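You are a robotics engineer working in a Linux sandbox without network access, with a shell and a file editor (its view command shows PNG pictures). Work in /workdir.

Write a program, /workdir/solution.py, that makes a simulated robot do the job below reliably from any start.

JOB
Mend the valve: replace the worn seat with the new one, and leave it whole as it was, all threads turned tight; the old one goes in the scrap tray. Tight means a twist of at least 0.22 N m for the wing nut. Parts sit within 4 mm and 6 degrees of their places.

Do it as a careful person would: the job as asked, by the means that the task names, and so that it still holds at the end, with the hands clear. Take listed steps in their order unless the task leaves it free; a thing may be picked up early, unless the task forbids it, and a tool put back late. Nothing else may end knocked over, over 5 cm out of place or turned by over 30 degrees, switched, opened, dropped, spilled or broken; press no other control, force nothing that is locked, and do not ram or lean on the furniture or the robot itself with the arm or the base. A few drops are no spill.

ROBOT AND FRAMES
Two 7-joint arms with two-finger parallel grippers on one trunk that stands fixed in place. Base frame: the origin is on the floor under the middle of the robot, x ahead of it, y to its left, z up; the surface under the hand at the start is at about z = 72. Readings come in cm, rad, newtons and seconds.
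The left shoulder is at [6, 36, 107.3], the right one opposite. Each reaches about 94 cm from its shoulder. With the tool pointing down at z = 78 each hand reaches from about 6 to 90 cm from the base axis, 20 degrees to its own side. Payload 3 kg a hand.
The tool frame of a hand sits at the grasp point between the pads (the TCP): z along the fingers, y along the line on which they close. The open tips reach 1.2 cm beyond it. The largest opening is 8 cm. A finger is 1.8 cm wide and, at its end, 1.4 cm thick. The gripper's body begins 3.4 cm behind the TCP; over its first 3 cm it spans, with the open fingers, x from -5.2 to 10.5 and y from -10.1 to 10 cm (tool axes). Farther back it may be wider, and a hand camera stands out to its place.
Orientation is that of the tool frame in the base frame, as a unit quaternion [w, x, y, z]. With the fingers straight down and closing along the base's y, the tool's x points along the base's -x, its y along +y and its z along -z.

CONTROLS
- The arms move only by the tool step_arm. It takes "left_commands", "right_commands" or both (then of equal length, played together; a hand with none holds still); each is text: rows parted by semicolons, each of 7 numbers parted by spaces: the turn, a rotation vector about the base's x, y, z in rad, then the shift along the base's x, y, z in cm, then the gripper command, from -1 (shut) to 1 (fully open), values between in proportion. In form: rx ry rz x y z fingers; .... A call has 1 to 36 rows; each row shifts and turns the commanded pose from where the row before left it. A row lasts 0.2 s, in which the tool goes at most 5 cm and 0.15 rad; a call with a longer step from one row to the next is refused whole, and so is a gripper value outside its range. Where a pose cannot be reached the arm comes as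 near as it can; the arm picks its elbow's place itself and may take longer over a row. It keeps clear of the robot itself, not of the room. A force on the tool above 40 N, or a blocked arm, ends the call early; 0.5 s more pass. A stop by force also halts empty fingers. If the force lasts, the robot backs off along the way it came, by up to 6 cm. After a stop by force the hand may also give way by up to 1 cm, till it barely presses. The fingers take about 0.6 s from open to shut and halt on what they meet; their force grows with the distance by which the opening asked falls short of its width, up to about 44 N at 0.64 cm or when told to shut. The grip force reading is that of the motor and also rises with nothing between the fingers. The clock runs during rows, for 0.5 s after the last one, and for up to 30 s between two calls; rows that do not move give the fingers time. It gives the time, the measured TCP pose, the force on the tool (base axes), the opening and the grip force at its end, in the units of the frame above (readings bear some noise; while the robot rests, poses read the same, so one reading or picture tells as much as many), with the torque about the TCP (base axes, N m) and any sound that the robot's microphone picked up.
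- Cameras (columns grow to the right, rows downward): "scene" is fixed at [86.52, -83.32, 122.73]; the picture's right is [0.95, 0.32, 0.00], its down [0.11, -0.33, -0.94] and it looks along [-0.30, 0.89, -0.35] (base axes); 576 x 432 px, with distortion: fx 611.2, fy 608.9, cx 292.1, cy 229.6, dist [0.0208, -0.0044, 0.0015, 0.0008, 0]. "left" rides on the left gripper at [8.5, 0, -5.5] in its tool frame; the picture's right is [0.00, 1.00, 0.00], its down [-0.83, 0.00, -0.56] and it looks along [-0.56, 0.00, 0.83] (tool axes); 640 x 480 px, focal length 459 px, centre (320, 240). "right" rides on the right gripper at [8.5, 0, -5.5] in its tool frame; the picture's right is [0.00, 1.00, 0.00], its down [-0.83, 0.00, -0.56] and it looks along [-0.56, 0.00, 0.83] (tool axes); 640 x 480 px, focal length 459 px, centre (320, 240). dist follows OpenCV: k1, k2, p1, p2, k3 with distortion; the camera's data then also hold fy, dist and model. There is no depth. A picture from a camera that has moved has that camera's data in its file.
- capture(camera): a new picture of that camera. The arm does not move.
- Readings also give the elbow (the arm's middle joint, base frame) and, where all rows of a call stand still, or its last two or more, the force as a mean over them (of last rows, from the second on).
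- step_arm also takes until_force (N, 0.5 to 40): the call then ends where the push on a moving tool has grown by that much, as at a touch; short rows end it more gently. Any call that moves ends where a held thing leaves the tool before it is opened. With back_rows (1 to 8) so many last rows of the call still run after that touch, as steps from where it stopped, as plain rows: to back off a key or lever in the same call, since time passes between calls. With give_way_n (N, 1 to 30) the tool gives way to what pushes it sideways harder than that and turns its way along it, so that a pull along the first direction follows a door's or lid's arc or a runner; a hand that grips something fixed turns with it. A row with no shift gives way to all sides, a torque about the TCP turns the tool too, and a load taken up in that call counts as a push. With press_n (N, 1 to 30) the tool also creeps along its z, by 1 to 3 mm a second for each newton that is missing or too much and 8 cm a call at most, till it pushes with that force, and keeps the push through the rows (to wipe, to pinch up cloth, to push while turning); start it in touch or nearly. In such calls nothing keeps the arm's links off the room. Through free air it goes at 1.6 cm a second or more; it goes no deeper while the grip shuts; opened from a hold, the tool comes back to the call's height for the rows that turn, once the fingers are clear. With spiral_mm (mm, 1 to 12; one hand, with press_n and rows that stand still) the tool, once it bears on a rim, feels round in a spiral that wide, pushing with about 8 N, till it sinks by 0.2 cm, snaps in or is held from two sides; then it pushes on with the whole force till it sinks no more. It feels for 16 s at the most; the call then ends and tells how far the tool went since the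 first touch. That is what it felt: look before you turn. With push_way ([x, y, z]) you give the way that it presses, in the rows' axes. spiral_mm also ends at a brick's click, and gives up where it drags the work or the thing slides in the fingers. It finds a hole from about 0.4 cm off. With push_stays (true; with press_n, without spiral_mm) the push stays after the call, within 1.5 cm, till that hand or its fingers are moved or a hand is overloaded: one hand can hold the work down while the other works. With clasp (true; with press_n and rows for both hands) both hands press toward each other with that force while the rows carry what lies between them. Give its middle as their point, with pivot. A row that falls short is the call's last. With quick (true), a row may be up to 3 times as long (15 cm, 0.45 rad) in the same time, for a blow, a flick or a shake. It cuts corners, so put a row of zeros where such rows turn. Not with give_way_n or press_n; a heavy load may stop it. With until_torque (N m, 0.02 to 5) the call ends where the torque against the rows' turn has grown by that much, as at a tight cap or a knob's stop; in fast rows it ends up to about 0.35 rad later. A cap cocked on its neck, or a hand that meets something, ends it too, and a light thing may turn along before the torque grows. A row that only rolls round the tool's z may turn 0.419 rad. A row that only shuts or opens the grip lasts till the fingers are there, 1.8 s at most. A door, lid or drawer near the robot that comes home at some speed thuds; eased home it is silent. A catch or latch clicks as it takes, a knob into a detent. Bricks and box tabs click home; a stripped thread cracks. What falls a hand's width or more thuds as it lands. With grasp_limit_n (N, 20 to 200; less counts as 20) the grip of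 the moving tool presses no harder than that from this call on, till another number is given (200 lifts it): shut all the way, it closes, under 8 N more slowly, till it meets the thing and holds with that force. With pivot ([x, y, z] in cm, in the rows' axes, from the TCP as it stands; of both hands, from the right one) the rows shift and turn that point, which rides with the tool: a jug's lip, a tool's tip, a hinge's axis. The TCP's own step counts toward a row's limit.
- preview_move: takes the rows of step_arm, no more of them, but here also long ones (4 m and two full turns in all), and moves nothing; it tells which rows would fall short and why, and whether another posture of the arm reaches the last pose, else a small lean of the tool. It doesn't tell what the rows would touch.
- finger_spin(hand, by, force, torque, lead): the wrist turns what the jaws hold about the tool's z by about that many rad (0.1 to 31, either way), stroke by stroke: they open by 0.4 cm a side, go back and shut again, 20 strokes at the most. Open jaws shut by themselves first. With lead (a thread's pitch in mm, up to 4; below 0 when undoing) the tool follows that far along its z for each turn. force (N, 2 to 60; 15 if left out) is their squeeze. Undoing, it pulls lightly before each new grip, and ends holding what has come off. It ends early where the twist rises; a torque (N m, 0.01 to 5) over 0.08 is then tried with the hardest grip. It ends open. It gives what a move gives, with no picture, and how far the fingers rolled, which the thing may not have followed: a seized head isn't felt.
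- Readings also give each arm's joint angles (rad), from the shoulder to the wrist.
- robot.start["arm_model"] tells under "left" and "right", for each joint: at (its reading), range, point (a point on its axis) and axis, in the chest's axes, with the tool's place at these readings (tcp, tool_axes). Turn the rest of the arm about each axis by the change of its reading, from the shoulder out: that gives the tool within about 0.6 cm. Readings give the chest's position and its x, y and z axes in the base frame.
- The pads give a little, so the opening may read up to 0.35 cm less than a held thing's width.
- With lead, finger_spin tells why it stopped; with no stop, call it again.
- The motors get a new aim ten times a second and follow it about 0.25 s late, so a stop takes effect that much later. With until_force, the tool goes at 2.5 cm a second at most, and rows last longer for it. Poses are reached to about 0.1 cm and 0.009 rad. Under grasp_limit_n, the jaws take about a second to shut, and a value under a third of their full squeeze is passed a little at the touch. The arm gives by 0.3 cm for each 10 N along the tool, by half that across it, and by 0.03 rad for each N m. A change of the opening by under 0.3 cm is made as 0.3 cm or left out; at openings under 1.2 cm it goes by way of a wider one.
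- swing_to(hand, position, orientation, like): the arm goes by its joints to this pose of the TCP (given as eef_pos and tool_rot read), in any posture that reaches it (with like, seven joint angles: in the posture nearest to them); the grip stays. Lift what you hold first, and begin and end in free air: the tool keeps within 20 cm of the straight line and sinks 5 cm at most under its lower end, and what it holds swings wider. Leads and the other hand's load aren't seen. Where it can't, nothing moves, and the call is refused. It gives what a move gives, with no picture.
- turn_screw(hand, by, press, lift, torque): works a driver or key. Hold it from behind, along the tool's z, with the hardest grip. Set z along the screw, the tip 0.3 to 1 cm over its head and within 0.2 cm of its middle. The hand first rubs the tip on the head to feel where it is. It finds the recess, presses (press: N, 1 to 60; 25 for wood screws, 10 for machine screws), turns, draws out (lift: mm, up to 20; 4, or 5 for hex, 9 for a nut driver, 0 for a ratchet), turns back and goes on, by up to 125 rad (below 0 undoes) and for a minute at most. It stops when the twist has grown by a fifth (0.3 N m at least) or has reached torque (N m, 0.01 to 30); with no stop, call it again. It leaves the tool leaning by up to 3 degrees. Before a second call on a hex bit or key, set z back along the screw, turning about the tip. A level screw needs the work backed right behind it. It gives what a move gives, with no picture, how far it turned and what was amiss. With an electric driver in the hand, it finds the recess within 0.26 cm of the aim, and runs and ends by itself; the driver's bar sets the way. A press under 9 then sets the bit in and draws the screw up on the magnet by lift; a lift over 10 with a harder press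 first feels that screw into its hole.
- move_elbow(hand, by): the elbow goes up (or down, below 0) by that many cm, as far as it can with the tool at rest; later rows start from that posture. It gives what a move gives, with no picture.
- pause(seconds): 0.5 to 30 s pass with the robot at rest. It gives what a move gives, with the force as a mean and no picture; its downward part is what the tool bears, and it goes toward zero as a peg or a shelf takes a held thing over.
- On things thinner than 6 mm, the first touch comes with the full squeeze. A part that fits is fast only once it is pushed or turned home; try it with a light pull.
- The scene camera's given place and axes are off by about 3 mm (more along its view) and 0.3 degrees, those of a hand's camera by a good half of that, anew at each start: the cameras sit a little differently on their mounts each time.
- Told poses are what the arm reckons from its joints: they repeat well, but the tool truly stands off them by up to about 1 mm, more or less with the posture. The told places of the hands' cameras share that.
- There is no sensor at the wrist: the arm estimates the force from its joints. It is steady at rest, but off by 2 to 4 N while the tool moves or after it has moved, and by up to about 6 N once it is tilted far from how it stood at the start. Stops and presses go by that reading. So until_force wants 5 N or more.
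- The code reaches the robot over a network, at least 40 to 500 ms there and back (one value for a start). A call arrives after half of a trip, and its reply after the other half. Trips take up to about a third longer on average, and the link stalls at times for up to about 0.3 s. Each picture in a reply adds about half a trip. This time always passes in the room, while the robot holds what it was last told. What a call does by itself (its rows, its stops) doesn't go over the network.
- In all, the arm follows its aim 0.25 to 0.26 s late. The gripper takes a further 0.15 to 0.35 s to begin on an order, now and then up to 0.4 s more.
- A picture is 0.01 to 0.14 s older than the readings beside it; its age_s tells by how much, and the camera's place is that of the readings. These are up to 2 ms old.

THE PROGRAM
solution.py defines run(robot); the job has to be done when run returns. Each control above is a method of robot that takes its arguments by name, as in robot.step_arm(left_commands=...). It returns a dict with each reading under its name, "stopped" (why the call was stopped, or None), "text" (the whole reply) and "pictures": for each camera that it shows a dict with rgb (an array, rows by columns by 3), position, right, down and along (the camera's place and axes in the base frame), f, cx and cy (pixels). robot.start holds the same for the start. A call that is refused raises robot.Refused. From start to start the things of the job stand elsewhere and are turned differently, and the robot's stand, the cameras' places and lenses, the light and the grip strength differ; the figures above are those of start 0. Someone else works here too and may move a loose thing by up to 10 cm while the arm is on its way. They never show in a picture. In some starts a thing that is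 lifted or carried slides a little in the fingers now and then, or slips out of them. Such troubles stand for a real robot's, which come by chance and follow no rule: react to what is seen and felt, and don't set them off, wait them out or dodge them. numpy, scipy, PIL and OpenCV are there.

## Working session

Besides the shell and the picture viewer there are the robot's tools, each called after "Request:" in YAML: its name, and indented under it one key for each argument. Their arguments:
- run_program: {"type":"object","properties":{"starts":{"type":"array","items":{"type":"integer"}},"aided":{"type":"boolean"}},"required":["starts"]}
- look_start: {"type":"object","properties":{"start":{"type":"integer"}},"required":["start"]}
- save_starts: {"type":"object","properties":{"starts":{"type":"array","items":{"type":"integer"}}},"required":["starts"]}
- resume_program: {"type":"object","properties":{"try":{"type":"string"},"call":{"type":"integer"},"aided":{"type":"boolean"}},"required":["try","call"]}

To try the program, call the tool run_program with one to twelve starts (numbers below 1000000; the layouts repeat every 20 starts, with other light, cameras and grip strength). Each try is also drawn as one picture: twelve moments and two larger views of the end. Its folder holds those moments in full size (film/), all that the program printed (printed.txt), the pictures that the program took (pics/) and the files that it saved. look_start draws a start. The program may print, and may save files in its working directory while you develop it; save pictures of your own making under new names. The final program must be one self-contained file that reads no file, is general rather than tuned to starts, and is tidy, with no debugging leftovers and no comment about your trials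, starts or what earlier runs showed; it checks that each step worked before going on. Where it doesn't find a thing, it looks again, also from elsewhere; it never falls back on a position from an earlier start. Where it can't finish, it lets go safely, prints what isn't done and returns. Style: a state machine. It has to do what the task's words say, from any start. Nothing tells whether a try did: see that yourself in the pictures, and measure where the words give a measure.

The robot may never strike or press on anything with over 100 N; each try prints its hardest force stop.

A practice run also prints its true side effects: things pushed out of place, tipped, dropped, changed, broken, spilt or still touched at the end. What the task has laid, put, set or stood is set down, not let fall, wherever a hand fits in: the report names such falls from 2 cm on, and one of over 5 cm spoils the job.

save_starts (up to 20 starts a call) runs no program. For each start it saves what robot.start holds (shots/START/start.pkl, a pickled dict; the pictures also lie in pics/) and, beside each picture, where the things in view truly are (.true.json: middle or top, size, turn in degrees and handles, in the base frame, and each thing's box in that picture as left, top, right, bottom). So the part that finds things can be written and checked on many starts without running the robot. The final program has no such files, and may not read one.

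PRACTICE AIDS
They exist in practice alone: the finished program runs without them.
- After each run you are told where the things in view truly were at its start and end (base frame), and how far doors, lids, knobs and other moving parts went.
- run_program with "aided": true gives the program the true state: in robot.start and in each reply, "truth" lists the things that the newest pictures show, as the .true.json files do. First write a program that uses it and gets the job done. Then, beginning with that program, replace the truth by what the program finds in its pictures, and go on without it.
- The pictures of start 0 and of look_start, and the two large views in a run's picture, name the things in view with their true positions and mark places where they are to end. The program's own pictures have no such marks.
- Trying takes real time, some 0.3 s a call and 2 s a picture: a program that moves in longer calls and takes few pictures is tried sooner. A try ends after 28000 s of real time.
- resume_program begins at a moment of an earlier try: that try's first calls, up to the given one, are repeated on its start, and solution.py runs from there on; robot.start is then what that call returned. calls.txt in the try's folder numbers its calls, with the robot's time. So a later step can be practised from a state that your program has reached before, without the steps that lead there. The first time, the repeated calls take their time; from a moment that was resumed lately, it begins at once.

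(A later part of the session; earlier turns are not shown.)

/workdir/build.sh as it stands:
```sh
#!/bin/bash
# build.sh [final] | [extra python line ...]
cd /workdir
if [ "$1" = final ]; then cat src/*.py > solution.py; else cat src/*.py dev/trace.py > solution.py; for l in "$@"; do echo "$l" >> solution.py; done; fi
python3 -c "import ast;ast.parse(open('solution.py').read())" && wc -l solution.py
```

```bash
cd /workdir && sed -n 360,700p src/60_job.py; cat dev/trace.py; ./build.sh
```

```text
    def lift(self):
        """Draw the part straight up, clear of what it stood on or in. The pads have squared and centred it."""
        hand, part = self.hand, self.part
        hold = hand.pose.inverse() * part.pose
        hold = hold.turned(np.cross(hold.R[:, 2], unit(hold.R[:, 2] * (1, 0, 1))), hold((0, 0, part.grip)))
        hold.p[1] -= hold((0, 0, part.grip))[1]
        hand.part, hand.hold, part.place = part, hold, "hand"
        if hand.rise(2.5, 30.0):
            hand.part = None
            part.miss()
            raise Trouble(f"the {part.name} is stuck")
        return self.carry

    def plan_placing(self):
        bench, hand, part = self.bench, self.hand, self.part
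        if self.goal != "bench":
            options = bench.placings(hand, part, hand.hold, *self.destination(part))
            if self.goal == "valve" and isinstance(part, Nut):
                options.sort(key=lambda option: abs(hand.roll(option[1] * hand.hold.inverse()) - 2.2))
            if options:
                return options[0][1]
            self.goal = "bench"
        both = part is bench.worn or hand is not self.hands[0]
        options = []
        for rank, spot in enumerate(bench.spots(part)):
            tool = Pose(spot.p + UP * part.grip, attitude(0.0))
            if min(other.spare_reach(tool) for other in (self.hands if both else [hand])) < 3:
                continue
            options += bench.placings(hand, part, hand.hold, spot, PI if part is bench.cover else 0.0)[:1]
            if options and options[-1][0] < 1.5 or len(options) > 5:
                break
        if not options:
            raise Trouble(f"there is no room for the {part.name}")
        return feasible(options)[0][1]

    def carry(self):
        """Bring the part over its goal, and look at both."""
        bench, hand, part = self.bench, self.hand, self.part
        self.target = self.plan_placing()
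        hover = HOVER + 2.0 * (self.goal == "tray")
        bench.travel(hand, (self.target * hand.hold.inverse()).shifted(UP * hover))
        shot = hand.look()
        self.check_hold(shot)
        if self.goal == "bench":
            clutter = bench.clutter(shot, part, self.target)
            if clutter.sum() > 7:
                bench.bare &= ~ndimage.binary_dilation(clutter, iterations=4)
                return self.carry
        if self.goal == "tray" and self.check_tray(shot) > 0.6:
            return self.carry
        self.tool = self.target * hand.hold.inverse()
        if bench.strain(hand, self.tool, part.opening, bench.cloud(part)) == math.inf:
            raise Trouble(f"the {part.name} has shifted in the fingers")
        hand.move(self.tool.shifted(UP * hover))
        return self.fit if self.goal == "valve" else self.set_down

    def set_down(self):
        """Lower the part till it bears on the bench or the tray's floor. It may have slid in the fingers meanwhile."""
        bench, hand, part = self.bench, self.hand, self.part
        if not hand.feel(self.tool.shifted(-UP * 1.0), gently=1.8):
            raise Trouble(f"the {part.name} found nothing to stand on")
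        if hand.pose.p[2] > self.tool.p[2] + 0.45:
            self.check_hold(hand.look())
            if part.pose.p[2] > self.target.p[2] + 0.45:
                bench.bare &= ~bench.under(part, self.target)
                raise Trouble(f"the {part.name} met something on its way down")
        return self.release

    def fit(self):
        """Lower the part onto the valve and see by the depth that it is home. After a miss, aim a little aside."""
        hand, part = self.hand, self.part
        tool = self.tool.shifted(0.16 * level(2.4 * part.misses) * (part.misses > 1))
        if not hand.feel(tool.shifted(UP * 3.2), 8.0):
            hand.trust_reading()
            hand.settle(tool.shifted(UP * 3.2))
            hand.feel(tool.shifted(-UP * 0.6), gently=1.4)
        for force in () if isinstance(part, Nut) else (12.0, 28.0):
            if force < 20 or 0.15 < hand.pose.p[2] - tool.p[2] < 0.5 and part is self.bench.new:
                self.press(force)
        short = hand.pose.p[2] - tool.p[2]
        if abs(short) > (0.4 if isinstance(part, Nut) else 0.28):
            self.count_miss()
            raise Trouble(f"the {part.name} does not go home")
        return self.start_thread if isinstance(part, Nut) else self.release

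    def count_miss(self):
        """After every third miss the part is put down, to be taken anew, and the one beneath is looked at again."""
        self.part.misses += 1
        if self.part.misses % 3 == 0:
            self.goal, self.recheck = "bench", True

    def press(self, force):
        """Push down with about this force for a moment, and ease off again."""
        hand = self.hand
        rest = hand.aim
        hand.play([rest.shifted(-UP * 0.03 * force * share) for share in (0.3, 0.6, 1, 1, 1)])
        hand.play([rest.shifted(UP * min(hand.pose.p[2] - rest.p[2], 0))])

    def let_go(self):
        hand, part = self.hand, self.part
        hand.part = None
        hand.grip(max(hand.opening, part.opening))
        if hand.aim.p[2] < self.bench.level + 18:
            hand.rise(2.0)
            hand.move(hand.aim.shifted(UP * (HOVER - 2.0)))

    def release(self):
        """Let go, and see that the part stands as it should."""
        bench, part = self.bench, self.part
        part.pose = Pose.upright((*part.pose.p[:2], self.target.p[2]), part.pose.yaw)
        part.place = self.goal
        self.let_go()
        shot = self.hand.look()
        fit = self.sight(part, shot, ON_VALVE if self.goal == "valve" else ON_BENCH)
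        part.pose = fit.pose
        if self.goal == "tray":
            self.check_tray(shot)
        if fit.score < SEEN or self.goal != "bench" and bench.place_of(part) != self.goal:
            part.miss()
            raise Trouble(f"the {part.name} does not show where it was put")
        return self.choose

    # ---- threads

    def nut_pose(self, yaw):
        return Pose.upright(self.bench.home(self.part).p + UP * self.part.travel, yaw)

    def nut_grasp(self, way):
        """The grasp along the wings that leaves the wrist most room to turn this way."""
        hand, nut = self.hands[0], self.part
        tools = [Pose(nut.pose.p + UP * nut.grip, attitude(nut.pose.yaw + spin)) for spin in (0, PI)]
        return min((tool for tool in tools if abs(hand.roll(tool)) < hand.roll_play - 0.3),
                   key=lambda tool: way * hand.roll(tool))

    def stroke(self, angle, swing=0.39, **until):
        """Turn the gripped nut and follow its thread. Returns whether the twist stopped it.

        How the stud pulls the tool aside over half a turn tells where it truly stands.
        """
        hand, nut = self.hand, self.part
        start, rows, off = hand.aim, math.ceil(abs(angle) / swing), hand.pose.p - hand.aim.p
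        path = [start.turned(UP * part, nut.pose.p).shifted(UP * PITCH * part / (2 * PI))
                for part in angle * np.arange(1, rows + 1) / rows]
        stopped = hand.play(path, **until)
        turned = wrap(heading_of(hand.aim) - heading_of(start) - angle / 2) + angle / 2
        if abs(turned) > 2.5:
            pull = (off + hand.pose.p - hand.aim.p) * (0.25, 0.25, 0)
            nut.home = nut.home.shifted(pull @ self.bench.valve.pose.R)
        nut.travel = max(nut.travel + PITCH * turned / (2 * PI), 0.0)
        nut.pose = self.nut_pose(nut.pose.yaw + turned)
        return bool(stopped)

    def room_to_turn(self, way):
        """How far the wrist may turn this way before it takes a new grip, half a turn back."""
        hand = self.hand
        return PI / 2 + 0.4 - way * hand.roll(hand.aim)

    def regrip(self, way):
        """Open, go half a turn back over the wings, and take the nut again."""
        hand, nut = self.hand, self.part
        high = Pose(nut.pose.p + UP * (nut.grip + 2.8), attitude(heading_of(hand.aim)))
        back = [high.turned(UP * -way * PI * k / 8, high.p) for k in range(1, 9)]
        down = [back[-1].shifted(-UP * drop) for drop in (1.6, 2.6, 2.8, 2.8)]
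        path = [hand.aim, high] + back + down
        if hand.play(path + path[-1:], [nut.opening] * len(path) + [0.0]) or abs(hand.width - nut.width) > 0.3:
            raise Trouble(f"the fingers did not get the {nut.name} again")
        hand.trust_reading()

    def holds_fast(self):
        """Try the gripped nut with a light pull. If it gives, the hand stays up with it."""
        hand = self.hand
        start, z = hand.aim, hand.pose.p[2]
        hand.play([start.shifted(UP * 0.45)] * 2)
        fast = hand.pose.p[2] - z < 0.2
        if fast:
            hand.play([start])
        return fast

    def unscrew(self):
        """Half turn by half turn, till the nut comes away."""
        hand, nut = self.hand, self.part
        nut.twist, nut.stage = 0.0, "running"
        for _ in range(24):
            room = self.room_to_turn(1)
            if room > 0.1 and self.stroke(room):
                raise Trouble(f"the {nut.name} would not turn")
            z = hand.pose.p[2]
            if nut.travel > 0.6 * THREAD and not self.holds_fast():
                nut.pose = nut.pose.shifted(UP * (hand.pose.p[2] - z))
                return self.lift
            self.regrip(1)
        raise Trouble(f"the {nut.name} does not come off")

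    def start_thread(self):
        """Press the nut lightly on its stud and turn it till the thread has taken."""
        hand, nut = self.hand, self.part
        hand.play([hand.aim.shifted(-UP * 0.15)])
        while self.room_to_turn(-1) > 1.0:
            nut.travel = THREAD
            stopped = self.stroke(-1.0, 0.14, until_torque=0.45)
            if not stopped and self.holds_fast():
                hand.part, nut.place, nut.stage = None, "valve", "running"
                nut.pose = self.nut_pose(nut.pose.yaw)
                return self.run_down
            if stopped:
                self.stroke(1.0, 0.14)
                break
            hand.feel(hand.aim.shifted(-UP * 1.0), gently=1.0)
            hand.play([hand.aim.shifted(-UP * 0.15)])
        self.count_miss()
        raise Trouble(f"the thread of the {nut.name} does not take")

    def turn_down(self, most, swing, **until):
        """One stroke toward tight, with a new grip first if the wrist has run out."""
        if self.room_to_turn(-1) < 0.1:
            self.regrip(-1)
        return self.stroke(-min(most, self.room_to_turn(-1)), swing, **until)

    def run_down(self):
        """Run the nut down to a hair over the cover: one nut that pressed alone would tip it."""
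        nut = self.part
        while nut.stage == "running" and nut.travel > 0.05:
            if self.turn_down((nut.travel - 0.04) * 2 * PI / PITCH, 0.39, until_torque=0.45):
                break
        nut.stage = "down"
        if all(other.place == "valve" and other.stage != "running" for other in self.bench.nuts):
            return self.tighten
        self.let_go()
        return self.choose

    def tighten(self):
        """Turn ever more slowly as the twist rises, till it is well over what counts as tight.

        If that takes long, the cover may have settled, and the other nut is tried again.
        """
        bench, hand, nut = self.bench, self.hand, self.part
        stops, turned = int(nut.twist > 0), 0.0
        for _ in range(40):
            yaw = nut.pose.yaw
            if stops == 0:
                stops += self.turn_down(PI, 0.12, until_torque=0.35)
            elif stops == 1:
                stops += self.turn_down(1.4, 0.04, until_torque=TWIST)
            else:
                self.turn_down(0.04, 0.04)
            turned += abs(wrap(nut.pose.yaw - yaw))
            if hand.twist > TWIST:
                break
        else:
            raise Trouble(f"the {nut.name} does not get tight")
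        if turned > 2.0:
            for other in bench.nuts:
                other.stage = "down"
        nut.twist, nut.stage = hand.twist, "tight"
        self.let_go()
        return self.choose

    # ---- the end, and what to do when a step fails

    def inspect(self):
        """See that the valve is whole and the worn seat still in the tray."""
        bench = self.bench
        shots = [self.view(bench.valve.pose((0, 0, 9)), 18.5, bench.valve.pose.yaw + PI / 2 + spin) for spin in (-0.7, 0.7)]
        for part in bench.stack[1:2] + bench.stack[3:]:
            fit = refine(shots, part.shape, part.pose, vec(0.2, 0.2, 0.2, 0.04, 0.04, 0.3), bench.bodies(part), reaches=(8, 5, 3, 2))
            if np.linalg.norm(fit.pose.p - bench.home(part).p) > 0.4 or fit.pose.tilt > 0.1:
                return self.give_up(f"the {part.name} does not sit in its place")
        worn = bench.worn
        shot = self.view(worn.pose.p, 22, bearing(worn.pose.p - self.hand.shoulder), -0.25)
        self.check_tray(shot)
        if self.sight(worn, shot).score < SEEN or bench.place_of(worn) != "tray":
            worn.miss()
            raise Trouble("the worn seat does not show in the tray")
        return self.finish

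    def finish(self):
        """Draw the hand clear and say how things stand."""
        bench = self.bench
        undone = [f"the {part.name} is not in its place" for part in [bench.new] + bench.stack if part.place != "valve"]
        undone += [f"the {nut.name} is not tight" for nut in bench.nuts if nut.place == "valve" and nut.stage != "tight"]
        undone += ["the worn seat is not in the scrap tray"] * (bench.worn.place != "tray")
        if self.failure:
            print(f"Not done: {'; '.join([self.failure] + undone)}.")
        else:
            print("The valve has its new seat, both nuts are tight, and the worn seat is in the scrap tray.")
        if self.hand:
            with contextlib.suppress(Trouble, self.robot.Refused):
                self.park(self.hand)

    def take_stock(self, trouble):
        """After a failed step: get clear, and take the work up again from a fresh look."""
        print(f"Trouble: {trouble}.")
        self.troubles[str(trouble)] += 1
        if isinstance(trouble, Lost):
            self.part.miss()
            self.hand.part = None
        if self.failure:
            return self.put_down if self.hand and self.hand.part else self.finish
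        if self.troubles[str(trouble)] >= MOST_REPEATS:
            return self.give_up(f"again and again, {trouble}")
        if self.part is None:
            return self.find_valve
        return self.draw_back if isinstance(trouble, Lost) else self.back_off

    def draw_back(self):
        """The part has fallen and may stand round the fingers, so they rise before they open."""
        self.hand.rise(4.0)
        self.hand.grip(8.0)
        return self.choose

    def back_off(self):
        hand = self.hand
        if hand.part:
            hand.rise(3.0, 20.0)
            return self.carry
        self.let_go()
        return self.choose

    def give_up(self, reason):
        """Set down what the hand holds, and end."""
        self.failure, self.goal = reason, "bench"
        return self.back_off if self.part else self.finish

    def put_down(self):
        """The last resort: lower the part where it is, and let go once something bears it."""
        hand, part = self.hand, self.part
        hand.part, part.place = None, "bench"
        hand.feel(hand.aim.shifted(UP * (self.bench.level - part.pose.p[2] - 0.5)))
        self.let_go()
        return self.finish


def run(robot):
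    Job(robot).run()


# ===== development tracing (not part of the final program)
import time, traceback, pickle, os
_F = open('trace.txt', 'w')
_print = print
def print(*a, **k):
    k.pop('flush', None); _print(*[str(x).replace(', ', ',') for x in a], file=_F, flush=True, **k)
    if str(a[0]).startswith(('Not done', 'The valve', 'cpu', 'Traceback')): _print(*a, '[c%d]' % _T['calls'], **k)
_T = dict(n=0, clock=0.0, calls=0, log=[], truth=None, job=None)
def _r(v, d=2): return np.round(np.asarray(v, float), d).tolist()
def _save(shot, bodies, tag, others=()):
    _T['n'] += 1
    px = np.vstack([shot.outline(s, p, others)[1] for s, p in bodies] + [np.zeros((0, 2))])
    im = np.ascontiguousarray(shot.image.astype(np.uint8)[:, :, ::-1])
    for p in px: cv2.circle(im, tuple((p * 16).astype(int)), 14, (0, 255, 0), -1, cv2.LINE_AA, 4)
    cv2.putText(im, tag, (4, 40), 0, 0.6, (0, 0, 0), 3); cv2.putText(im, tag, (4, 40), 0, 0.6, (0, 255, 255), 1)
    cv2.imwrite('ov%03d_c%d.jpg' % (_T['n'], _T['calls']), im)
class _Proxy:
    def __init__(s, robot): s._r = robot; s.start = robot.start; s.Refused = robot.Refused
    def __getattr__(s, name):
        f = getattr(s._r, name)
        def call(**kw):
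            _T['calls'] += 1
            r = f(**kw)
            _T['clock'] = r.get('clock', _T['clock'])
            if r.get('truth'): _T['truth'] = r['truth']
            _T['log'].append((name, kw, {k: v for k, v in r.items() if k != 'pictures'}))
            extra = [l for l in r['text'].split('\n') if not l.startswith(('stops so far', 'left_', 'right_', 'chest', 'clock', 'right joints', 'left joints')) and 'changed by as much' not in l]
            if extra and name != 'capture': print('      !', _T['calls'], extra)
            return r
        return call
_play = Hand.play
def _tplay(s, path, openings=None, **u):
    try:
        st = _play(s, path, openings, **u)
    finally:
        print('      c%d t%.0f %s n%d %s p%s err%s roll%.2f w%.2f F%s M%.2f' % (_T['calls'], _T['clock'], s.side[0], len(path), ''.join('%s%g' % (k[6], v) for k, v in u.items()), _r(s.pose.p), _r(s.pose.p - s.aim.p), s.roll(s.pose), s.width, [int(round(x)) for x in [l[2] for l in _T['log'] if s.side + '_ft_force' in l[2]][-1][s.side + '_ft_force']], s.twist), end='')
        print(' STOP' if _T['log'] and _T['log'][-1][2].get('stopped') else '')
    return st
Hand.play = _tplay
def _tp(p): return '%s yaw%.0f tilt%.1f' % (_r(p.p), math.degrees(p.yaw), math.degrees(p.tilt)) if p else None
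def _truth(name):
    key = {'worn seat': 'worn', 'new seat': 'new seat', 'cover': 'cover', 'stem guide': 'guide', 'scrap tray': 'scrap tray'}.get(name, 'nut' if 'nut' in name else name)
    return [(t['centre'], t['yaw'], t['tilt']) for t in _T['truth'] or [] if key in t['name'] and 'centre' in t] or ''
_sight = Job.sight
def _tsight(s, thing, shot, *a, **k):
    f = _sight(s, thing, shot, *a, **k)
    print('    sight c%d %s %.2f %s d%s' % (_T['calls'], thing.name, f.score, _tp(f.pose), _r(f.pose.p - thing.pose.p) if thing.pose else ''), _truth(thing.name))
    _save(shot, [(thing.shape, f.pose)], 'sight %s %.2f' % (thing.name, f.score), s.bench.bodies(thing)); return f
Job.sight = _tsight
_hold = Job.check_hold
def _thold(s, shot):
    h = s.hand.hold; r = _hold(s, shot); n = s.hand.hold; f = judge([shot], s.part.shape, s.part.pose, s.bench.bodies(s.part))
    print('    hold c%d %s %.2f %s d%s rot%s' % (_T['calls'], s.part.name, f.score, _r(n.p), _r(n.p - h.p), _r(np.degrees(rotvec(n.R @ h.R.T)), 1)), _truth(s.part.name))
    _save(shot, [(s.part.shape, s.part.pose)], 'hold %s %.2f' % (s.part.name, f.score)); return r
Job.check_hold = _thold
_search = search
def search(shots, shape, *a, **k):
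    seen = []
    def it():
        for x in shots: seen.append(x); yield x
    f = _search(it(), shape, *a, **k)
    print('    search c%d %d shots %.2f %s' % (_T['calls'], len(seen), f.score, _tp(f.pose)))
    if f.pose and seen: _save(seen[-1], [(shape, f.pose)], 'search %.2f' % f.score)
    return f
_cal = Job.calibrate
def _tcal(s, *a):
    r = _cal(s, *a); c = s.hands[0].calibration
    print('    calibrate %.2f %s cal %s %s' % (r, _tp(s.bench.valve.pose), _r(c.p), _r(rotvec(c.R), 4))); return r
Job.calibrate = _tcal
_cl = Bench.clutter
def _tcl(s, *a):
    r = _cl(s, *a); print('    clutter', r.sum()); return r
Bench.clutter = _tcl
_bare = Bench.map_bare
def _tbare(s, shots):
    _bare(s, shots); print('    leaflet', _tp(s.leaflet.pose))
    ims = [sample(x.image, x.project(s.cells))[:, :, ::-1] for x in shots] + [np.dstack([s.bare * 255] * 3)] * 2
    cv2.imwrite('bare.jpg', cv2.resize(np.hstack(ims[:5]).astype(np.uint8), None, fx=2, fy=2))
Bench.map_bare = _tbare
def _trun(s):
    state = s.find_valve
    while state:
        print('== c%d t%.0f %s %s %s' % (_T['calls'], _T['clock'], state.__name__, s.part.name if s.part else '', s.goal or ''), flush=True)
        if state.__name__ == 'choose':
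            r = s.robot; s.robot = None
            for h in s.hands: h.robot = None
            keep = getattr(s, 'close_shots', None); s.close_shots = None
            try: _T.setdefault('states', {})[_T['calls']] = _dump(s)
            finally:
                s.robot = r; s.close_shots = keep
                for h in s.hands: h.robot = r
        if state.__name__ in STOP_AT: return
        try: state = state()
        except (Trouble, s.robot.Refused) as trouble: state = s.take_stock(trouble)
def _dump(s):
    P = lambda p: (p.p.tolist(), p.R.tolist()) if p else None
    b = s.bench
    return dict(things={t.name: dict(pose=P(t.pose), **{k: getattr(t, k) for k in ('place', 'travel', 'twist', 'stage') if hasattr(t, k)}) for t in [b.valve, b.tray, b.leaflet] + b.parts},
                hands=[(h.side, P(h.calibration), P(h.aim), h.opening) for h in s.hands], hand=s.hand.side, felt=s.felt_height, bare=np.packbits(b.bare).tolist(), cells=b.cells[[0, 0, -1], [0, -1, 0]].tolist())
STOP_AT = ()
def run(robot):
    t = time.process_time()
    job = _T['job'] = Job(_Proxy(robot))
    try:
        if RESUME: _resume(job)
        _trun(job)
    except Exception: traceback.print_exc(); print(traceback.format_exc())
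    print('cpu %.0f s, clock %.0f, calls %d, troubles %d' % (time.process_time() - t, _T['clock'], _T['calls'], sum(job.troubles.values())))
    pickle.dump(dict(log=_T['log'], states=_T.get('states'), start={k: v for k, v in robot.start.items() if k != 'pictures'}), open('log.pkl', 'wb'))
RESUME = None
def _resume(s):
    P = lambda p: Pose(p[0], np.array(p[1])) if p else None
    b = s.bench; d = RESUME
    for t in [b.valve, b.tray, b.leaflet] + b.parts:
        for k, v in d['things'][t.name].items(): setattr(t, k, P(v) if k == 'pose' else v)
    by = {h.side: h for h in s.hands}; s.hands = [by[x[0]] for x in d['hands']]
    for h, x in zip(s.hands, d['hands']): h.calibration, h.aim, h.opening = P(x[1]), P(x[2]), x[3]
    s.hand = by[d['hand']]; s.felt_height = True
    b.bare = np.unpackbits(np.array(d['bare'], np.uint8))[:CELLS * CELLS].reshape(CELLS, CELLS).astype(bool)
    s.find_valve = s.choose

# ---- made slips
DROPS = None   # dict(p=chance for each first carry, seed=..., parts=names or None, rows=(a, b))
_follow = Hand.follow
def _dfollow(s, path, opening=None):
    if DROPS and s.part and len(path) > 4:
        job = _T['job']; key = (s.part.name, job.goal, s.part in _T.setdefault('out', set()) and job.goal == 'bench')
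        rng = _T.setdefault('rng', np.random.default_rng(DROPS['seed'] + int(abs(job.robot.start['right_eef_pos'][0]) * 100 + job.robot.start['pictures']['scene']['f'] * 100)))
        if key[:2] not in _T.setdefault('seen', set()):
            _T['seen'].add(key[:2])
            if rng.random() < DROPS['p'] and any(n in s.part.name for n in DROPS.get('parts') or ['']) and job.goal in DROPS.get('goals', [job.goal]):
                lo, hi = DROPS.get('rows', (0, 9)); k = int(rng.integers(lo, hi + 1))
                k = min(k, len(path) - 1) if k >= 0 else max(len(path) + k, 0)
                print('Made slip: %s to %s at row %d of %d, foot %s' % (s.part.name, job.goal, k, len(path), _r(job.bench.valve.pose.back((path[k] * s.hold).p), 1)))
                p = (path + [path[-1]] * 3)[:k + 3]
                s.play(p, [0.0] * k + [s.part.width + 0.9] * 3)
                s.play([s.aim] * 3, [0.0] * 3)
    return _follow(s, path, opening)
Hand.follow = _dfollow
_seek = Job.seek
def seek(s):
    t = time.process_time(); r = _seek(s); p = s.part
    print('Found: %s %s %s uvz%s cpu%.0f' % (p.name, p.place if p.pose else 'NOWHERE', _tp(p.pose), _r(s.bench.valve.pose.back(p.pose.p), 1) if p.pose else '', time.process_time() - t), _r(p.shape.middle(p.pose), 1) if p.pose else '', _truth(p.name))
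    if p.pose:
        for x in _T['two']: _save(x, [(p.shape, p.pose)], 'seek %s %.2f' % (p.name, judge(_T['two'], p.shape, p.pose, s.bench.bodies(p)).score))
        print('    seek score %.2f' % judge(_T['two'], p.shape, p.pose, s.bench.bodies(p)).score)
    return r
Job.seek = seek
_two = Job.two_views
def _ttwo(s, *a):
    _T['two'] = _two(s, *a); return _T['two']
Job.two_views = _ttwo
1978 solution.py
```

Request:
run_program:
  starts: [2,7,13,14,16,17,18,19]
  aided: true

```text
start 2: the program ran to its end; ended at 800 s after 374 calls; force stops 0; side effects: none; picture: runs/016_start2/film.png
truly, at the start (base frame, cm): new seat middle [55.7, -16.2, 72.8], turned -113.0 degrees; valve barrel middle [70.6, -11.2, 79.0], turned -45.0 degrees; stem guide middle [70.6, -11.2, 82.0], turned -45.0 degrees; outlet cover middle [70.6, -11.2, 84.9], turned -45.0 degrees; wing nut middle [66.0, -6.6, 84.3], turned -45.0 degrees; wing nut middle [75.3, -15.9, 84.3], turned -45.0 degrees; scrap top [49.8, 4.0, 72.4], turned -56.0 degrees; scrap tray middle [49.8, 4.0, 73.2], turned -56.0 degrees
truly, at the end (base frame, cm): new seat middle [70.7, -11.2, 77.3], turned -89.0 degrees; valve barrel middle [70.6, -11.3, 79.0], turned -15.0 degrees; stem guide middle [70.5, -11.3, 82.0], turned -46.0 degrees; outlet cover middle [70.6, -11.3, 84.9], turned -45.0 degrees; wing nut middle [66.0, -6.6, 84.3], turned 150.0 degrees; wing nut middle [75.3, -15.9, 84.3], turned -51.0 degrees; worn seat middle [49.8, 4.3, 73.2], turned -55.0 degrees; scrap top [49.8, 4.0, 72.4], turned -56.0 degrees
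The valve has its new seat, both nuts are tight, and the worn seat is in the scrap tray. [c373]
cpu 9 s, clock 800, calls 374, troubles 0 [c374]

start 7: the program ran to its end; ended at 955 s after 396 calls; force stops 0; side effects: none; picture: runs/016_start7/film.png
truly, at the start (base frame, cm): new seat middle [84.9, -1.7, 72.8], turned -144.0 degrees; valve barrel middle [74.2, -7.7, 79.0], turned -45.0 degrees; stem guide middle [74.2, -7.7, 82.0], turned -45.0 degrees; outlet cover middle [74.2, -7.7, 84.9], turned -45.0 degrees; wing nut middle [69.5, -3.0, 84.3], turned -45.0 degrees; wing nut middle [78.8, -12.4, 84.3], turned -45.0 degrees; scrap top [59.0, 11.7, 72.4], turned -57.0 degrees; scrap tray middle [59.0, 11.7, 73.2], turned -57.0 degrees; leaflet middle [91.7, 15.2, 85.3], turned -45.0 degrees
truly, at the end (base frame, cm): new seat middle [74.2, -7.7, 77.3], turned -175.0 degrees; valve barrel middle [74.3, -7.8, 79.0], turned -49.0 degrees; stem guide middle [74.2, -7.8, 82.0], turned -43.0 degrees; outlet cover middle [74.1, -7.8, 84.9], turned -45.0 degrees; wing nut middle [69.5, -3.0, 84.3], turned 144.0 degrees; wing nut middle [78.8, -12.4, 84.3], turned -50.0 degrees; worn seat middle [59.0, 11.4, 73.2], turned -57.0 degrees
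The valve has its new seat, both nuts are tight, and the worn seat is in the scrap tray. [c395]
cpu 13 s, clock 954, calls 396, troubles 0 [c396]

start 13: the program ran to its end; ended at 810 s after 374 calls; force stops 0; side effects: none; picture: runs/016_start13/film.png
truly, at the start (base frame, cm): new seat middle [69.8, -17.7, 72.8], turned 130.0 degrees; valve barrel middle [70.6, -4.2, 79.0], turned -45.0 degrees; stem guide middle [70.6, -4.2, 82.0], turned -45.0 degrees; outlet cover middle [70.6, -4.2, 84.9], turned -45.0 degrees; wing nut middle [66.0, 0.5, 84.3], turned -45.0 degrees; wing nut middle [75.3, -8.8, 84.3], turned -45.0 degrees; scrap top [56.5, 5.6, 72.4], turned -45.0 degrees; scrap tray middle [56.5, 5.6, 73.2], turned -45.0 degrees; leaflet middle [85.8, 16.9, 85.3], turned -61.0 degrees
truly, at the end (base frame, cm): valve barrel middle [70.7, -4.1, 79.0], turned -46.0 degrees; stem guide middle [70.7, -4.2, 82.0], turned -47.0 degrees; outlet cover middle [70.6, -4.2, 84.9], turned -45.0 degrees; wing nut middle [66.0, 0.5, 84.3], turned 159.0 degrees; wing nut middle [75.3, -8.8, 84.3], turned -51.0 degrees; worn seat middle [56.2, 5.9, 73.2], turned -45.0 degrees; scrap top [56.5, 5.6, 72.4], turned -45.0 degrees
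The valve has its new seat, both nuts are tight, and the worn seat is in the scrap tray. [c373]
cpu 9 s, clock 810, calls 374, troubles 0 [c374]

start 14: the program ran to its end; ended at 817 s after 373 calls; force stops 0; side effects: none; picture: runs/016_start14/film.png
truly, at the start (base frame, cm): new seat middle [59.0, -9.5, 72.8], turned 106.0 degrees; valve barrel middle [70.6, -4.2, 79.0], turned -45.0 degrees; stem guide middle [70.6, -4.2, 82.0], turned -45.0 degrees; outlet cover middle [70.6, -4.2, 84.9], turned -45.0 degrees; wing nut middle [66.0, 0.5, 84.3], turned -45.0 degrees; wing nut middle [75.3, -8.8, 84.3], turned -45.0 degrees; scrap top [49.4, 10.9, 72.4], turned -66.0 degrees; scrap tray middle [49.4, 10.9, 73.2], turned -66.0 degrees
truly, at the end (base frame, cm): new seat middle [70.7, -4.2, 77.3], turned 61.0 degrees; valve barrel middle [70.6, -4.2, 79.0], turned -45.0 degrees; stem guide middle [70.6, -4.1, 82.0], turned -44.0 degrees; outlet cover middle [70.6, -4.2, 84.9], turned -45.0 degrees; wing nut middle [66.0, 0.5, 84.3], turned 149.0 degrees; wing nut middle [75.3, -8.8, 84.3], turned -48.0 degrees; worn seat middle [49.6, 11.0, 73.2], turned 44.0 degrees; scrap top [49.4, 10.9, 72.4], turned -66.0 degrees
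The valve has its new seat, both nuts are tight, and the worn seat is in the scrap tray. [c372]
cpu 10 s, clock 817, calls 373, troubles 0 [c373]

start 16: the program ran to its end; ended at 817 s after 369 calls; force stops 0; side effects: none; picture: runs/016_start16/film.png
truly, at the start (base frame, cm): new seat middle [73.6, -6.3, 72.8], turned 129.0 degrees; valve barrel middle [63.6, -11.2, 79.0], turned -45.0 degrees; stem guide middle [63.6, -11.2, 82.0], turned -45.0 degrees; outlet cover middle [63.6, -11.2, 84.9], turned -45.0 degrees; wing nut middle [58.9, -6.6, 84.3], turned -45.0 degrees; wing nut middle [68.2, -15.9, 84.3], turned -45.0 degrees; scrap top [47.1, 3.5, 72.4], turned -53.0 degrees; leaflet middle [76.9, 13.9, 85.3], turned -41.0 degrees; scrap tray middle [47.1, 3.5, 73.2], turned -53.0 degrees
truly, at the end (base frame, cm): new seat middle [63.6, -11.3, 77.3], turned 114.0 degrees; valve barrel middle [63.6, -11.3, 79.0], turned -45.0 degrees; stem guide middle [63.7, -11.2, 82.0], turned -48.0 degrees; outlet cover middle [63.6, -11.2, 84.9], turned -45.0 degrees; wing nut middle [58.9, -6.6, 84.3], turned 167.0 degrees; wing nut middle [68.2, -15.9, 84.3], turned 117.0 degrees; worn seat middle [47.0, 3.6, 73.2], turned -64.0 degrees; scrap top [47.1, 3.5, 72.4], turned -53.0 degrees
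The valve has its new seat, both nuts are tight, and the worn seat is in the scrap tray. [c368]
cpu 9 s, clock 817, calls 369, troubles 0 [c369]

start 17: the program ran to its end; ended at 892 s after 377 calls; force stops 0; side effects: none; picture: runs/016_start17/film.png
truly, at the start (base frame, cm): new seat middle [55.6, -9.1, 72.8], turned 51.0 degrees; valve barrel middle [67.1, -7.7, 79.0], turned -45.0 degrees; stem guide middle [67.1, -7.7, 82.0], turned -45.0 degrees; outlet cover middle [67.1, -7.7, 84.9], turned -45.0 degrees; wing nut middle [62.4, -3.0, 84.3], turned -45.0 degrees; wing nut middle [71.8, -12.4, 84.3], turned -45.0 degrees; scrap top [44.6, 4.3, 72.4], turned -34.0 degrees; leaflet middle [75.0, 13.5, 85.3], turned -41.0 degrees; test cube middle [80.8, -49.7, 74.5], turned -48.0 degrees; scrap tray middle [44.6, 4.3, 73.2], turned -34.0 degrees
truly, at the end (base frame, cm): new seat middle [67.2, -7.6, 77.3], turned 38.0 degrees; valve barrel middle [67.2, -7.7, 79.0], turned -44.0 degrees; stem guide middle [67.3, -7.7, 82.0], turned -47.0 degrees; outlet cover middle [67.1, -7.8, 84.9], turned -45.0 degrees; wing nut middle [62.4, -3.0, 84.3], turned -31.0 degrees; wing nut middle [71.8, -12.4, 84.3], turned 128.0 degrees; worn seat middle [44.5, 4.3, 73.2], turned -33.0 degrees; scrap top [44.6, 4.3, 72.4], turned -34.0 degrees
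The valve has its new seat, both nuts are tight, and the worn seat is in the scrap tray. [c376]
cpu 10 s, clock 892, calls 377, troubles 0 [c377]

start 18: the program ran to its end; ended at 447 s after 188 calls; force stops 0; side effects: none; picture: runs/016_start18/film.png
truly, at the start (base frame, cm): new seat middle [79.0, -18.5, 72.8], turned -109.0 degrees; valve barrel middle [70.6, -4.2, 79.0], turned -45.0 degrees; stem guide middle [70.6, -4.2, 82.0], turned -45.0 degrees; outlet cover middle [70.6, -4.2, 84.9], turned -45.0 degrees; wing nut middle [66.0, 0.5, 84.3], turned -45.0 degrees; wing nut middle [75.3, -8.8, 84.3], turned -45.0 degrees; scrap top [57.3, 11.4, 72.4], turned -80.0 degrees; leaflet middle [84.7, 17.7, 85.3], turned -32.0 degrees; scrap tray middle [57.3, 11.4, 73.2], turned -80.0 degrees
truly, at the end (base frame, cm): new seat middle [79.0, -18.5, 72.8], turned -109.0 degrees; valve barrel middle [70.6, -4.2, 79.0], turned -45.0 degrees; stem guide middle [70.6, -4.2, 82.0], turned -45.0 degrees; outlet cover middle [70.6, -4.2, 84.9], turned -45.0 degrees; wing nut middle [52.7, -15.4, 72.9], turned 11.0 degrees; wing nut middle [59.7, -13.8, 73.2], turned -3.0 degrees; scrap top [57.3, 11.4, 72.4], turned -80.0 degrees
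Not done: again and again, the fingers met something over the first wing nut; the new seat is not in its place; the first wing nut is not in its place; the second wing nut is not in its place; the worn seat is not in the scrap tray. [c187]
cpu 78 s, clock 447, calls 188, troubles 8 [c188]

start 19: the program ran to its end; ended at 314 s after 135 calls; force stops 0; side effects: none; picture: runs/016_start19/film.png
truly, at the start (base frame, cm): new seat middle [78.9, -22.0, 72.8], turned 146.0 degrees; valve barrel middle [70.6, -11.2, 79.0], turned -45.0 degrees; stem guide middle [70.6, -11.2, 82.0], turned -45.0 degrees; outlet cover middle [70.6, -11.2, 84.9], turned -45.0 degrees; wing nut middle [66.0, -6.6, 84.3], turned -45.0 degrees; wing nut middle [75.3, -15.9, 84.3], turned -45.0 degrees; leaflet middle [84.1, 9.9, 85.3], turned -45.0 degrees; test cube middle [84.4, -53.2, 74.5], turned -48.0 degrees
truly, at the end (base frame, cm): new seat middle [78.9, -22.0, 72.8], turned 146.0 degrees; valve poppet middle [70.6, -11.2, 80.5], turned -45.0 degrees; valve barrel middle [70.6, -11.2, 79.0], turned -45.0 degrees; stem guide middle [70.6, -11.2, 82.0], turned -45.0 degrees; outlet cover middle [79.8, -34.5, 74.6], turned -45.0 degrees; wing nut middle [55.5, -18.7, 73.2], turned -5.0 degrees; wing nut middle [62.9, -23.9, 73.2], turned -95.0 degrees
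Not done: again and again, there is no room for the cover; the new seat is not in its place; the cover is not in its place; the first wing nut is not in its place; the second wing nut is not in its place; the worn seat is not in the scrap tray. [c134]
cpu 5 s, clock 314, calls 135, troubles 8 [c135]
```

```bash
cd /workdir && cp -r src tmp/src_016; grep -n "Trouble\|Found\|seek score" runs/016_start*/trace.txt | cut -c1-260; echo; grep -n -B30 -A22 -m1 "Trouble" runs/016_start18/trace.txt | cut -c1-220
```

```text
runs/016_start18/trace.txt:123:Trouble: the first wing nut slipped out of the fingers.
runs/016_start18/trace.txt:137:Found: first wing nut askew [52.54,-16.51,72.94] yaw-171 tilt90.5 uvz[-4.0,-21.5,0.9] cpu13 [52.3,-15.2,72.9] [([52.4,-15.3,72.9],9.0,90),([59.7,-13.8,73.2],-3.0,0)]
runs/016_start18/trace.txt:138:    seek score 0.66
runs/016_start18/trace.txt:146:Trouble: the fingers met something over the first wing nut.
runs/016_start18/trace.txt:156:Found: first wing nut askew [52.33,-16.56,72.95] yaw-170 tilt90.6 uvz[-4.1,-21.7,0.9] cpu10 [52.1,-15.3,72.9] [([52.2,-15.4,72.9],10.0,90),([59.7,-13.8,73.2],-3.0,0)]
runs/016_start18/trace.txt:157:    seek score 0.64
runs/016_start18/trace.txt:165:Trouble: the fingers met something over the first wing nut.
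runs/016_start18/trace.txt:175:Found: first wing nut askew [52.67,-16.55,72.92] yaw-170 tilt91.6 uvz[-3.9,-21.4,0.9] cpu11 [52.4,-15.3,72.9] [([52.5,-15.4,72.9],10.0,90),([59.7,-13.8,73.2],-3.0,0)]
runs/016_start18/trace.txt:176:    seek score 0.66
runs/016_start18/trace.txt:184:Trouble: the fingers met something over the first wing nut.
runs/016_start18/trace.txt:194:Found: first wing nut askew [52.24,-16.65,72.92] yaw-170 tilt90.3 uvz[-4.2,-21.8,0.9] cpu11 [52.0,-15.4,72.9] [([52.1,-15.5,72.9],10.0,90),([59.7,-13.8,73.2],-3.0,0)]
runs/016_start18/trace.txt:195:    seek score 0.63
runs/016_start18/trace.txt:203:Trouble: the fingers met something over the first wing nut.
runs/016_start18/trace.txt:213:Found: first wing nut askew [52.11,-16.66,72.88] yaw-170 tilt90.4 uvz[-4.2,-21.9,0.8] cpu10 [51.9,-15.4,72.9] [([51.9,-15.5,72.9],11.0,90),([59.7,-13.8,73.2],-3.0,0)]
runs/016_start18/trace.txt:214:    seek score 0.64
runs/016_start18/trace.txt:222:Trouble: the fingers met something over the first wing nut.
runs/016_start18/trace.txt:232:Found: first wing nut askew [52.58,-16.57,72.88] yaw-168 tilt91.3 uvz[-4.0,-21.5,0.8] cpu7 [52.3,-15.3,72.9] [([52.3,-15.4,72.9],12.0,90),([59.7,-13.8,73.2],-3.0,0)]
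runs/016_start18/trace.txt:233:    seek score 0.65
runs/016_start18/trace.txt:241:Trouble: the fingers met something over the first wing nut.
runs/016_start18/trace.txt:251:Found: first wing nut askew [52.74,-16.57,72.9] yaw-169 tilt90.6 uvz[-3.9,-21.4,0.9] cpu11 [52.5,-15.3,72.9] [([52.5,-15.4,72.9],11.0,90),([59.7,-13.8,73.2],-3.0,0)]
runs/016_start18/trace.txt:252:    seek score 0.64
runs/016_start18/trace.txt:260:Trouble: the fingers met something over the first wing nut.
runs/016_start19/trace.txt:159:Trouble: there is no room for the cover.
runs/016_start19/trace.txt:163:Trouble: there is no room for the cover.
runs/016_start19/trace.txt:167:Trouble: there is no room for the cover.
runs/016_start19/trace.txt:171:Trouble: there is no room for the cover.
runs/016_start19/trace.txt:175:Trouble: there is no room for the cover.
runs/016_start19/trace.txt:179:Trouble: there is no room for the cover.
runs/016_start19/trace.txt:183:Trouble: there is no room for the cover.
runs/016_start19/trace.txt:187:Trouble: there is no room for the cover.
runs/016_start7/trace.txt:260:Found: new seat bench [79.36,3.33,72.06] yaw-0 tilt0.0 uvz[-4.1,11.6,0.0] cpu0 [79.4,3.3,72.9] [([79.5,3.4,72.8],-150.0,0)]
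runs/016_start7/trace.txt:261:    seek score 0.87

93-      c75 t185 r n15  p[65.96,0.47,84.91] err[-0.04,-0.0,0.04] roll-1.17 w1.70 F[2,1,1] M0.16
94-      c76 t188 r n9  p[66.01,0.47,84.96] err[-0.01,-0.0,0.01] roll1.97 w1.70 F[0,-2,-1] M0.14
95-      c77 t192 r n15  p[65.99,0.48,85.0] err[-0.0,0.01,0.07] roll-1.17 w1.70 F[2,-1,-1] M0.11
96-      c78 t195 r n9  p[66.03,0.48,85.05] err[0.03,0.01,0.02] roll1.97 w1.70 F[1,-1,0] M0.14
97-      c79 t199 r n15  p[65.98,0.47,85.06] err[-0.02,-0.01,0.07] roll-1.17 w1.70 F[0,0,1] M0.16
98-      c80 t202 r n9  p[66.03,0.48,85.12] err[0.02,0.0,0.03] roll1.97 w1.70 F[1,0,-2] M0.10
99-      c81 t206 r n15  p[66.01,0.49,85.1] err[0.01,0.01,0.05] roll-1.17 w1.70 F[0,0,-1] M0.22
100-      c82 t209 r n9  p[66.0,0.48,85.15] err[-0.0,0.01,0.01] roll1.97 w1.70 F[2,-1,0] M0.08
101-      c83 t210 r n2  p[66.0,0.47,85.15] err[-0.0,0.0,-0.44] roll1.97 w1.70 F[5,1,-10] M0.10
102-      c84 t210 r n1  p[66.0,0.48,85.15] err[-0.0,0.01,0.01] roll1.97 w1.70 F[1,-2,0] M0.10
103-      c85 t215 r n15  p[65.99,0.48,85.14] err[-0.01,-0.0,0.02] roll-1.17 w1.70 F[-2,-1,2] M0.23
104-      c86 t217 r n9  p[66.05,0.46,85.19] err[0.04,-0.02,-0.0] roll1.98 w1.70 F[0,-1,-3] M0.11
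105-      c87 t218 r n2  p[66.05,0.46,85.19] err[0.04,-0.02,-0.45] roll1.97 w1.70 F[4,2,-11] M0.18
106-      c88 t219 r n1  p[66.05,0.46,85.19] err[0.04,-0.02,-0.0] roll1.98 w1.70 F[1,0,-4] M0.18
107-      c89 t223 r n15  p[66.03,0.47,85.21] err[0.02,-0.01,0.03] roll-1.17 w1.70 F[1,-2,0] M0.19
108-      c90 t226 r n9  p[66.0,0.46,85.24] err[-0.0,-0.02,-0.02] roll1.97 w1.70 F[1,0,-3] M0.15
109-      c91 t228 r n2  p[66.0,0.46,85.24] err[-0.0,-0.02,-0.47] roll1.97 w1.70 F[3,2,-11] M0.15
110-      c92 t228 r n1  p[66.0,0.46,85.24] err[-0.0,-0.02,-0.02] roll1.97 w1.70 F[1,0,-4] M0.14
111-      c93 t234 r n15  p[65.97,0.47,85.37] err[-0.04,-0.0,0.13] roll-1.17 w1.70 F[0,1,1] M0.13
112-      c94 t236 r n9  p[66.03,0.47,85.41] err[-0.01,-0.0,0.04] roll1.98 w1.70 F[0,0,1] M0.17
113-      c95 t238 r n2  p[66.03,0.47,85.41] err[-0.01,-0.0,-0.41] roll1.97 w1.70 F[3,2,-7] M0.17
114-      c96 t238 r n1  p[66.03,0.47,85.41] err[-0.01,-0.0,0.04] roll1.97 w1.70 F[0,0,1] M0.18
115-      c97 t243 r n15  p[66.04,0.48,85.34] err[0.03,0.01,0.04] roll-1.17 w1.70 F[2,-1,0] M0.14
116-      c98 t245 r n9  p[66.0,0.45,85.45] err[0.01,-0.02,0.07] roll1.97 w1.70 F[2,0,0] M0.01
117-      c99 t246 r n2  p[66.0,0.45,85.83] err[0.01,-0.02,-0.0] roll1.97 w1.70 F[2,0,0] M-0.07
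118-== c99 t246 lift first wing nut bench
119-      c100 t248 r n6 f30 p[65.99,0.43,88.42] err[-0.0,-0.04,0.09] roll1.97 w1.70 F[1,-2,-1] M-0.05
120-== c100 t248 carry first wing nut bench
121-      ! 101 ['heard: thud','stopped in row 9 (right hand): the held thing left the tool; the commanded pose is now the measured one']
122-      c102 t252 r n11  p[53.21,-7.44,86.22] err[-0.05,-0.1,0.04] roll1.80 w0.00 F[1,0,-2] M0.09
123:Trouble: the first wing nut slipped out of the fingers.
124-== c102 t252 draw_back first wing nut bench
125-      c103 t254 r n9 f15 p[53.23,-7.48,90.19] err[-0.03,-0.14,0.01] roll1.80 w0.00 F[1,2,0] M0.02
126-      c104 t256 r n2  p[53.23,-7.48,90.18] err[-0.03,-0.14,-0.0] roll1.80 w7.94 F[1,2,0] M0.02
127-== c104 t256 choose first wing nut bench
128-== c104 t256 seek first wing nut bench
129-      c105 t257 r n2  p[55.83,-7.66,87.89] err[-0.05,-0.17,-0.02] roll1.83 w7.94 F[0,-1,0] M0.11
130-      c107 t260 r n12  p[53.22,-10.12,87.9] err[0.03,-0.01,-0.01] roll0.27 w7.94 F[-1,-1,1] M-0.02
131-    search c108 2 shots 0.41 [50.65,7.37,72.05] yaw95 tilt0.0
132-      c109 t272 r n2  p[53.26,-8.54,91.0] err[0.05,-0.03,0.03] roll0.21 w7.94 F[1,0,0] M0.02
133-    search c110 1 shots 0.44 [50.4,9.74,72.05] yaw95 tilt0.0
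134-    search c110 1 shots 0.66 [52.57,-16.45,72.94] yaw-169 tilt88.9
135-      c111 t275 r n4  p[52.35,-17.86,87.45] err[0.05,-0.01,-0.01] roll0.40 w7.94 F[2,0,-2] M0.13
136-      c113 t278 r n12  p[49.68,-15.23,87.43] err[0.01,-0.06,-0.03] roll-1.24 w7.94 F[3,-2,-1] M0.16
137-Found: first wing nut askew [52.54,-16.51,72.94] yaw-171 tilt90.5 uvz[-4.0,-21.5,0.9] cpu13 [52.3,-15.2,72.9] [([52.4,-15.3,72.9],9.0,90),([59.7,-13.8,73.2],-3.0,0)]
138-    seek score 0.66
139-== c114 t278 choose first wing nut bench
140-== c114 t278 locate first wing nut bench
141-      c115 t282 r n13  p[52.18,-15.05,80.4] err[-0.14,0.02,-0.04] roll0.48 w3.10 F[0,-2,0] M0.12
142-    sight c116 first wing nut 0.67 [52.59,-16.52,72.93] yaw-171 tilt90.5 d[0.05,-0.01,-0.0] [([52.4,-15.3,72.9],9.0,90),([59.7,-13.8,73.2],-3.0,0)]
143-      c117 t283 r n1  p[52.43,-15.15,80.45] err[0.06,-0.06,0.01] roll0.49 w3.10 F[0,-2,1] M0.09
144-== c117 t283 grasp first wing nut bench
145-      c118 t286 r n15 f8 p[52.48,-15.12,74.31] err[0.1,-0.03,-0.0] roll0.49 w3.10 F[0,-1,-1] M0.03 STOP
```

```bash
cd /workdir && grep -n -B24 -A22 -m1 "Trouble" runs/016_start19/trace.txt | cut -c1-220; ls runs/016_start19
```

```text
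135-    sight c110 cover 0.84 [70.72,-11.18,82.32] yaw-45 tilt0.1 d[0.01,-0.03,-0.0] [([70.6,-11.2,84.9],-45.0,0)]
136-      c111 t258 r n1  p[70.73,-11.17,92.84] err[0.01,0.01,0.02] roll-0.36 w4.89 F[-2,-1,-1] M0.03
137-== c111 t258 grasp cover bench
138-      c112 t262 r n15 f8 p[70.73,-11.16,85.78] err[0.01,0.02,-0.04] roll-0.36 w4.89 F[-2,-2,1] M-0.05
139-      c113 t263 r n2  p[70.72,-11.16,85.77] err[-0.0,0.02,-0.05] roll-0.36 w3.48 F[-2,-2,1] M-0.04
140-== c113 t263 lift cover bench
141-      c114 t265 r n6 f30 p[70.7,-11.2,88.25] err[-0.02,-0.02,-0.07] roll-0.36 w3.48 F[-2,-1,-5] M-0.25
142-== c114 t265 carry cover bench
143-      c115 t268 r n15  p[72.52,-35.57,82.43] err[0.02,-0.03,-0.04] roll-0.01 w3.48 F[-4,-1,-3] M-0.06
144-    hold c116 cover 0.80 [-0.04,-0.03,3.43] d[-0.04,-0.03,-0.02] rot[-0.1,-0.8,0.1] [([72.4,-35.7,81.5],-45.0,0)]
145-    clutter 32
146-== c116 t268 carry cover bench
147-      c117 t272 r n14  p[43.84,-9.02,82.45] err[0.02,-0.0,-0.01] roll-0.61 w3.48 F[-2,-1,-1] M-0.11
148-    hold c118 cover 0.86 [-0.05,0.01,3.38] d[-0.01,0.03,-0.05] rot[-0.0,0.0,-0.0] [([43.8,-9.1,81.6],-45.0,1)]
149-    clutter 26
150-== c118 t272 carry cover bench
151-      c119 t274 r n9  p[58.66,-30.23,82.25] err[-0.04,0.02,-0.16] roll-0.11 w3.48 F[-3,0,-2] M-0.15
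152-    hold c120 cover 0.78 [-0.06,-0.04,3.34] d[-0.01,-0.04,-0.04] rot[0.2,-0.1,0.0] [([58.6,-30.3,81.4],-45.0,1)]
153-    clutter 31
154-== c120 t274 carry cover bench
155-      c121 t277 r n8  p[79.86,-34.54,82.35] err[-0.03,-0.08,-0.02] roll-0.02 w3.48 F[-2,0,-5] M-0.26
156-    hold c122 cover 0.78 [-0.07,0.0,3.38] d[-0.01,0.04,0.05] rot[0.0,0.2,0.1] [([79.8,-34.6,81.5],-45.0,1)]
157-    clutter 26
158-== c122 t277 carry cover bench
159:Trouble: there is no room for the cover.
160-== c122 t277 back_off cover bench
161-      c123 t279 r n7 f20 p[79.89,-34.46,85.36] err[0.01,0.04,0.0] roll-0.02 w3.48 F[-3,-1,-4] M-0.30
162-== c123 t279 carry cover bench
163-Trouble: there is no room for the cover.
164-== c123 t279 back_off cover bench
165-      c124 t281 r n7 f20 p[79.89,-34.48,88.33] err[0.01,0.02,-0.03] roll-0.02 w3.48 F[-2,-1,-3] M-0.23
166-== c124 t281 carry cover bench
167-Trouble: there is no room for the cover.
168-== c124 t281 back_off cover bench
169-      c125 t283 r n7 f20 p[79.9,-34.47,91.37] err[0.02,0.03,0.01] roll-0.02 w3.48 F[-3,0,-2] M-0.22
170-== c125 t283 carry cover bench
171-Trouble: there is no room for the cover.
172-== c125 t283 back_off cover bench
173-      c126 t285 r n7 f20 p[79.88,-34.43,94.36] err[0.0,0.07,0.0] roll-0.02 w3.48 F[-2,0,-2] M-0.16
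174-== c126 t285 carry cover bench
175-Trouble: there is no room for the cover.
176-== c126 t285 back_off cover bench
177-      c127 t287 r n7 f20 p[79.89,-34.44,97.34] err[0.01,0.06,-0.02] roll-0.01 w3.48 F[-3,-1,-4] M-0.29
178-== c127 t287 carry cover bench
179-Trouble: there is no room for the cover.
180-== c127 t287 back_off cover bench
181-      c128 t289 r n7 f20 p[79.9,-34.38,100.39] err[0.02,0.12,0.03] roll-0.02 w3.48 F[-3,0,-4] M-0.26
bare.jpg
calls.txt
film
film.png
log.pkl
ov001_c0.jpg
ov002_c9.jpg
ov003_c9.jpg
ov004_c9.jpg
ov005_c9.jpg
ov006_c9.jpg
ov007_c17.jpg
ov008_c56.jpg
ov009_c62.jpg
ov010_c64.jpg
ov011_c102.jpg
ov012_c108.jpg
ov013_c110.jpg
ov014_c116.jpg
ov015_c118.jpg
ov016_c120.jpg
ov017_c122.jpg
pics
printed.txt
solution.py
trace.txt
```

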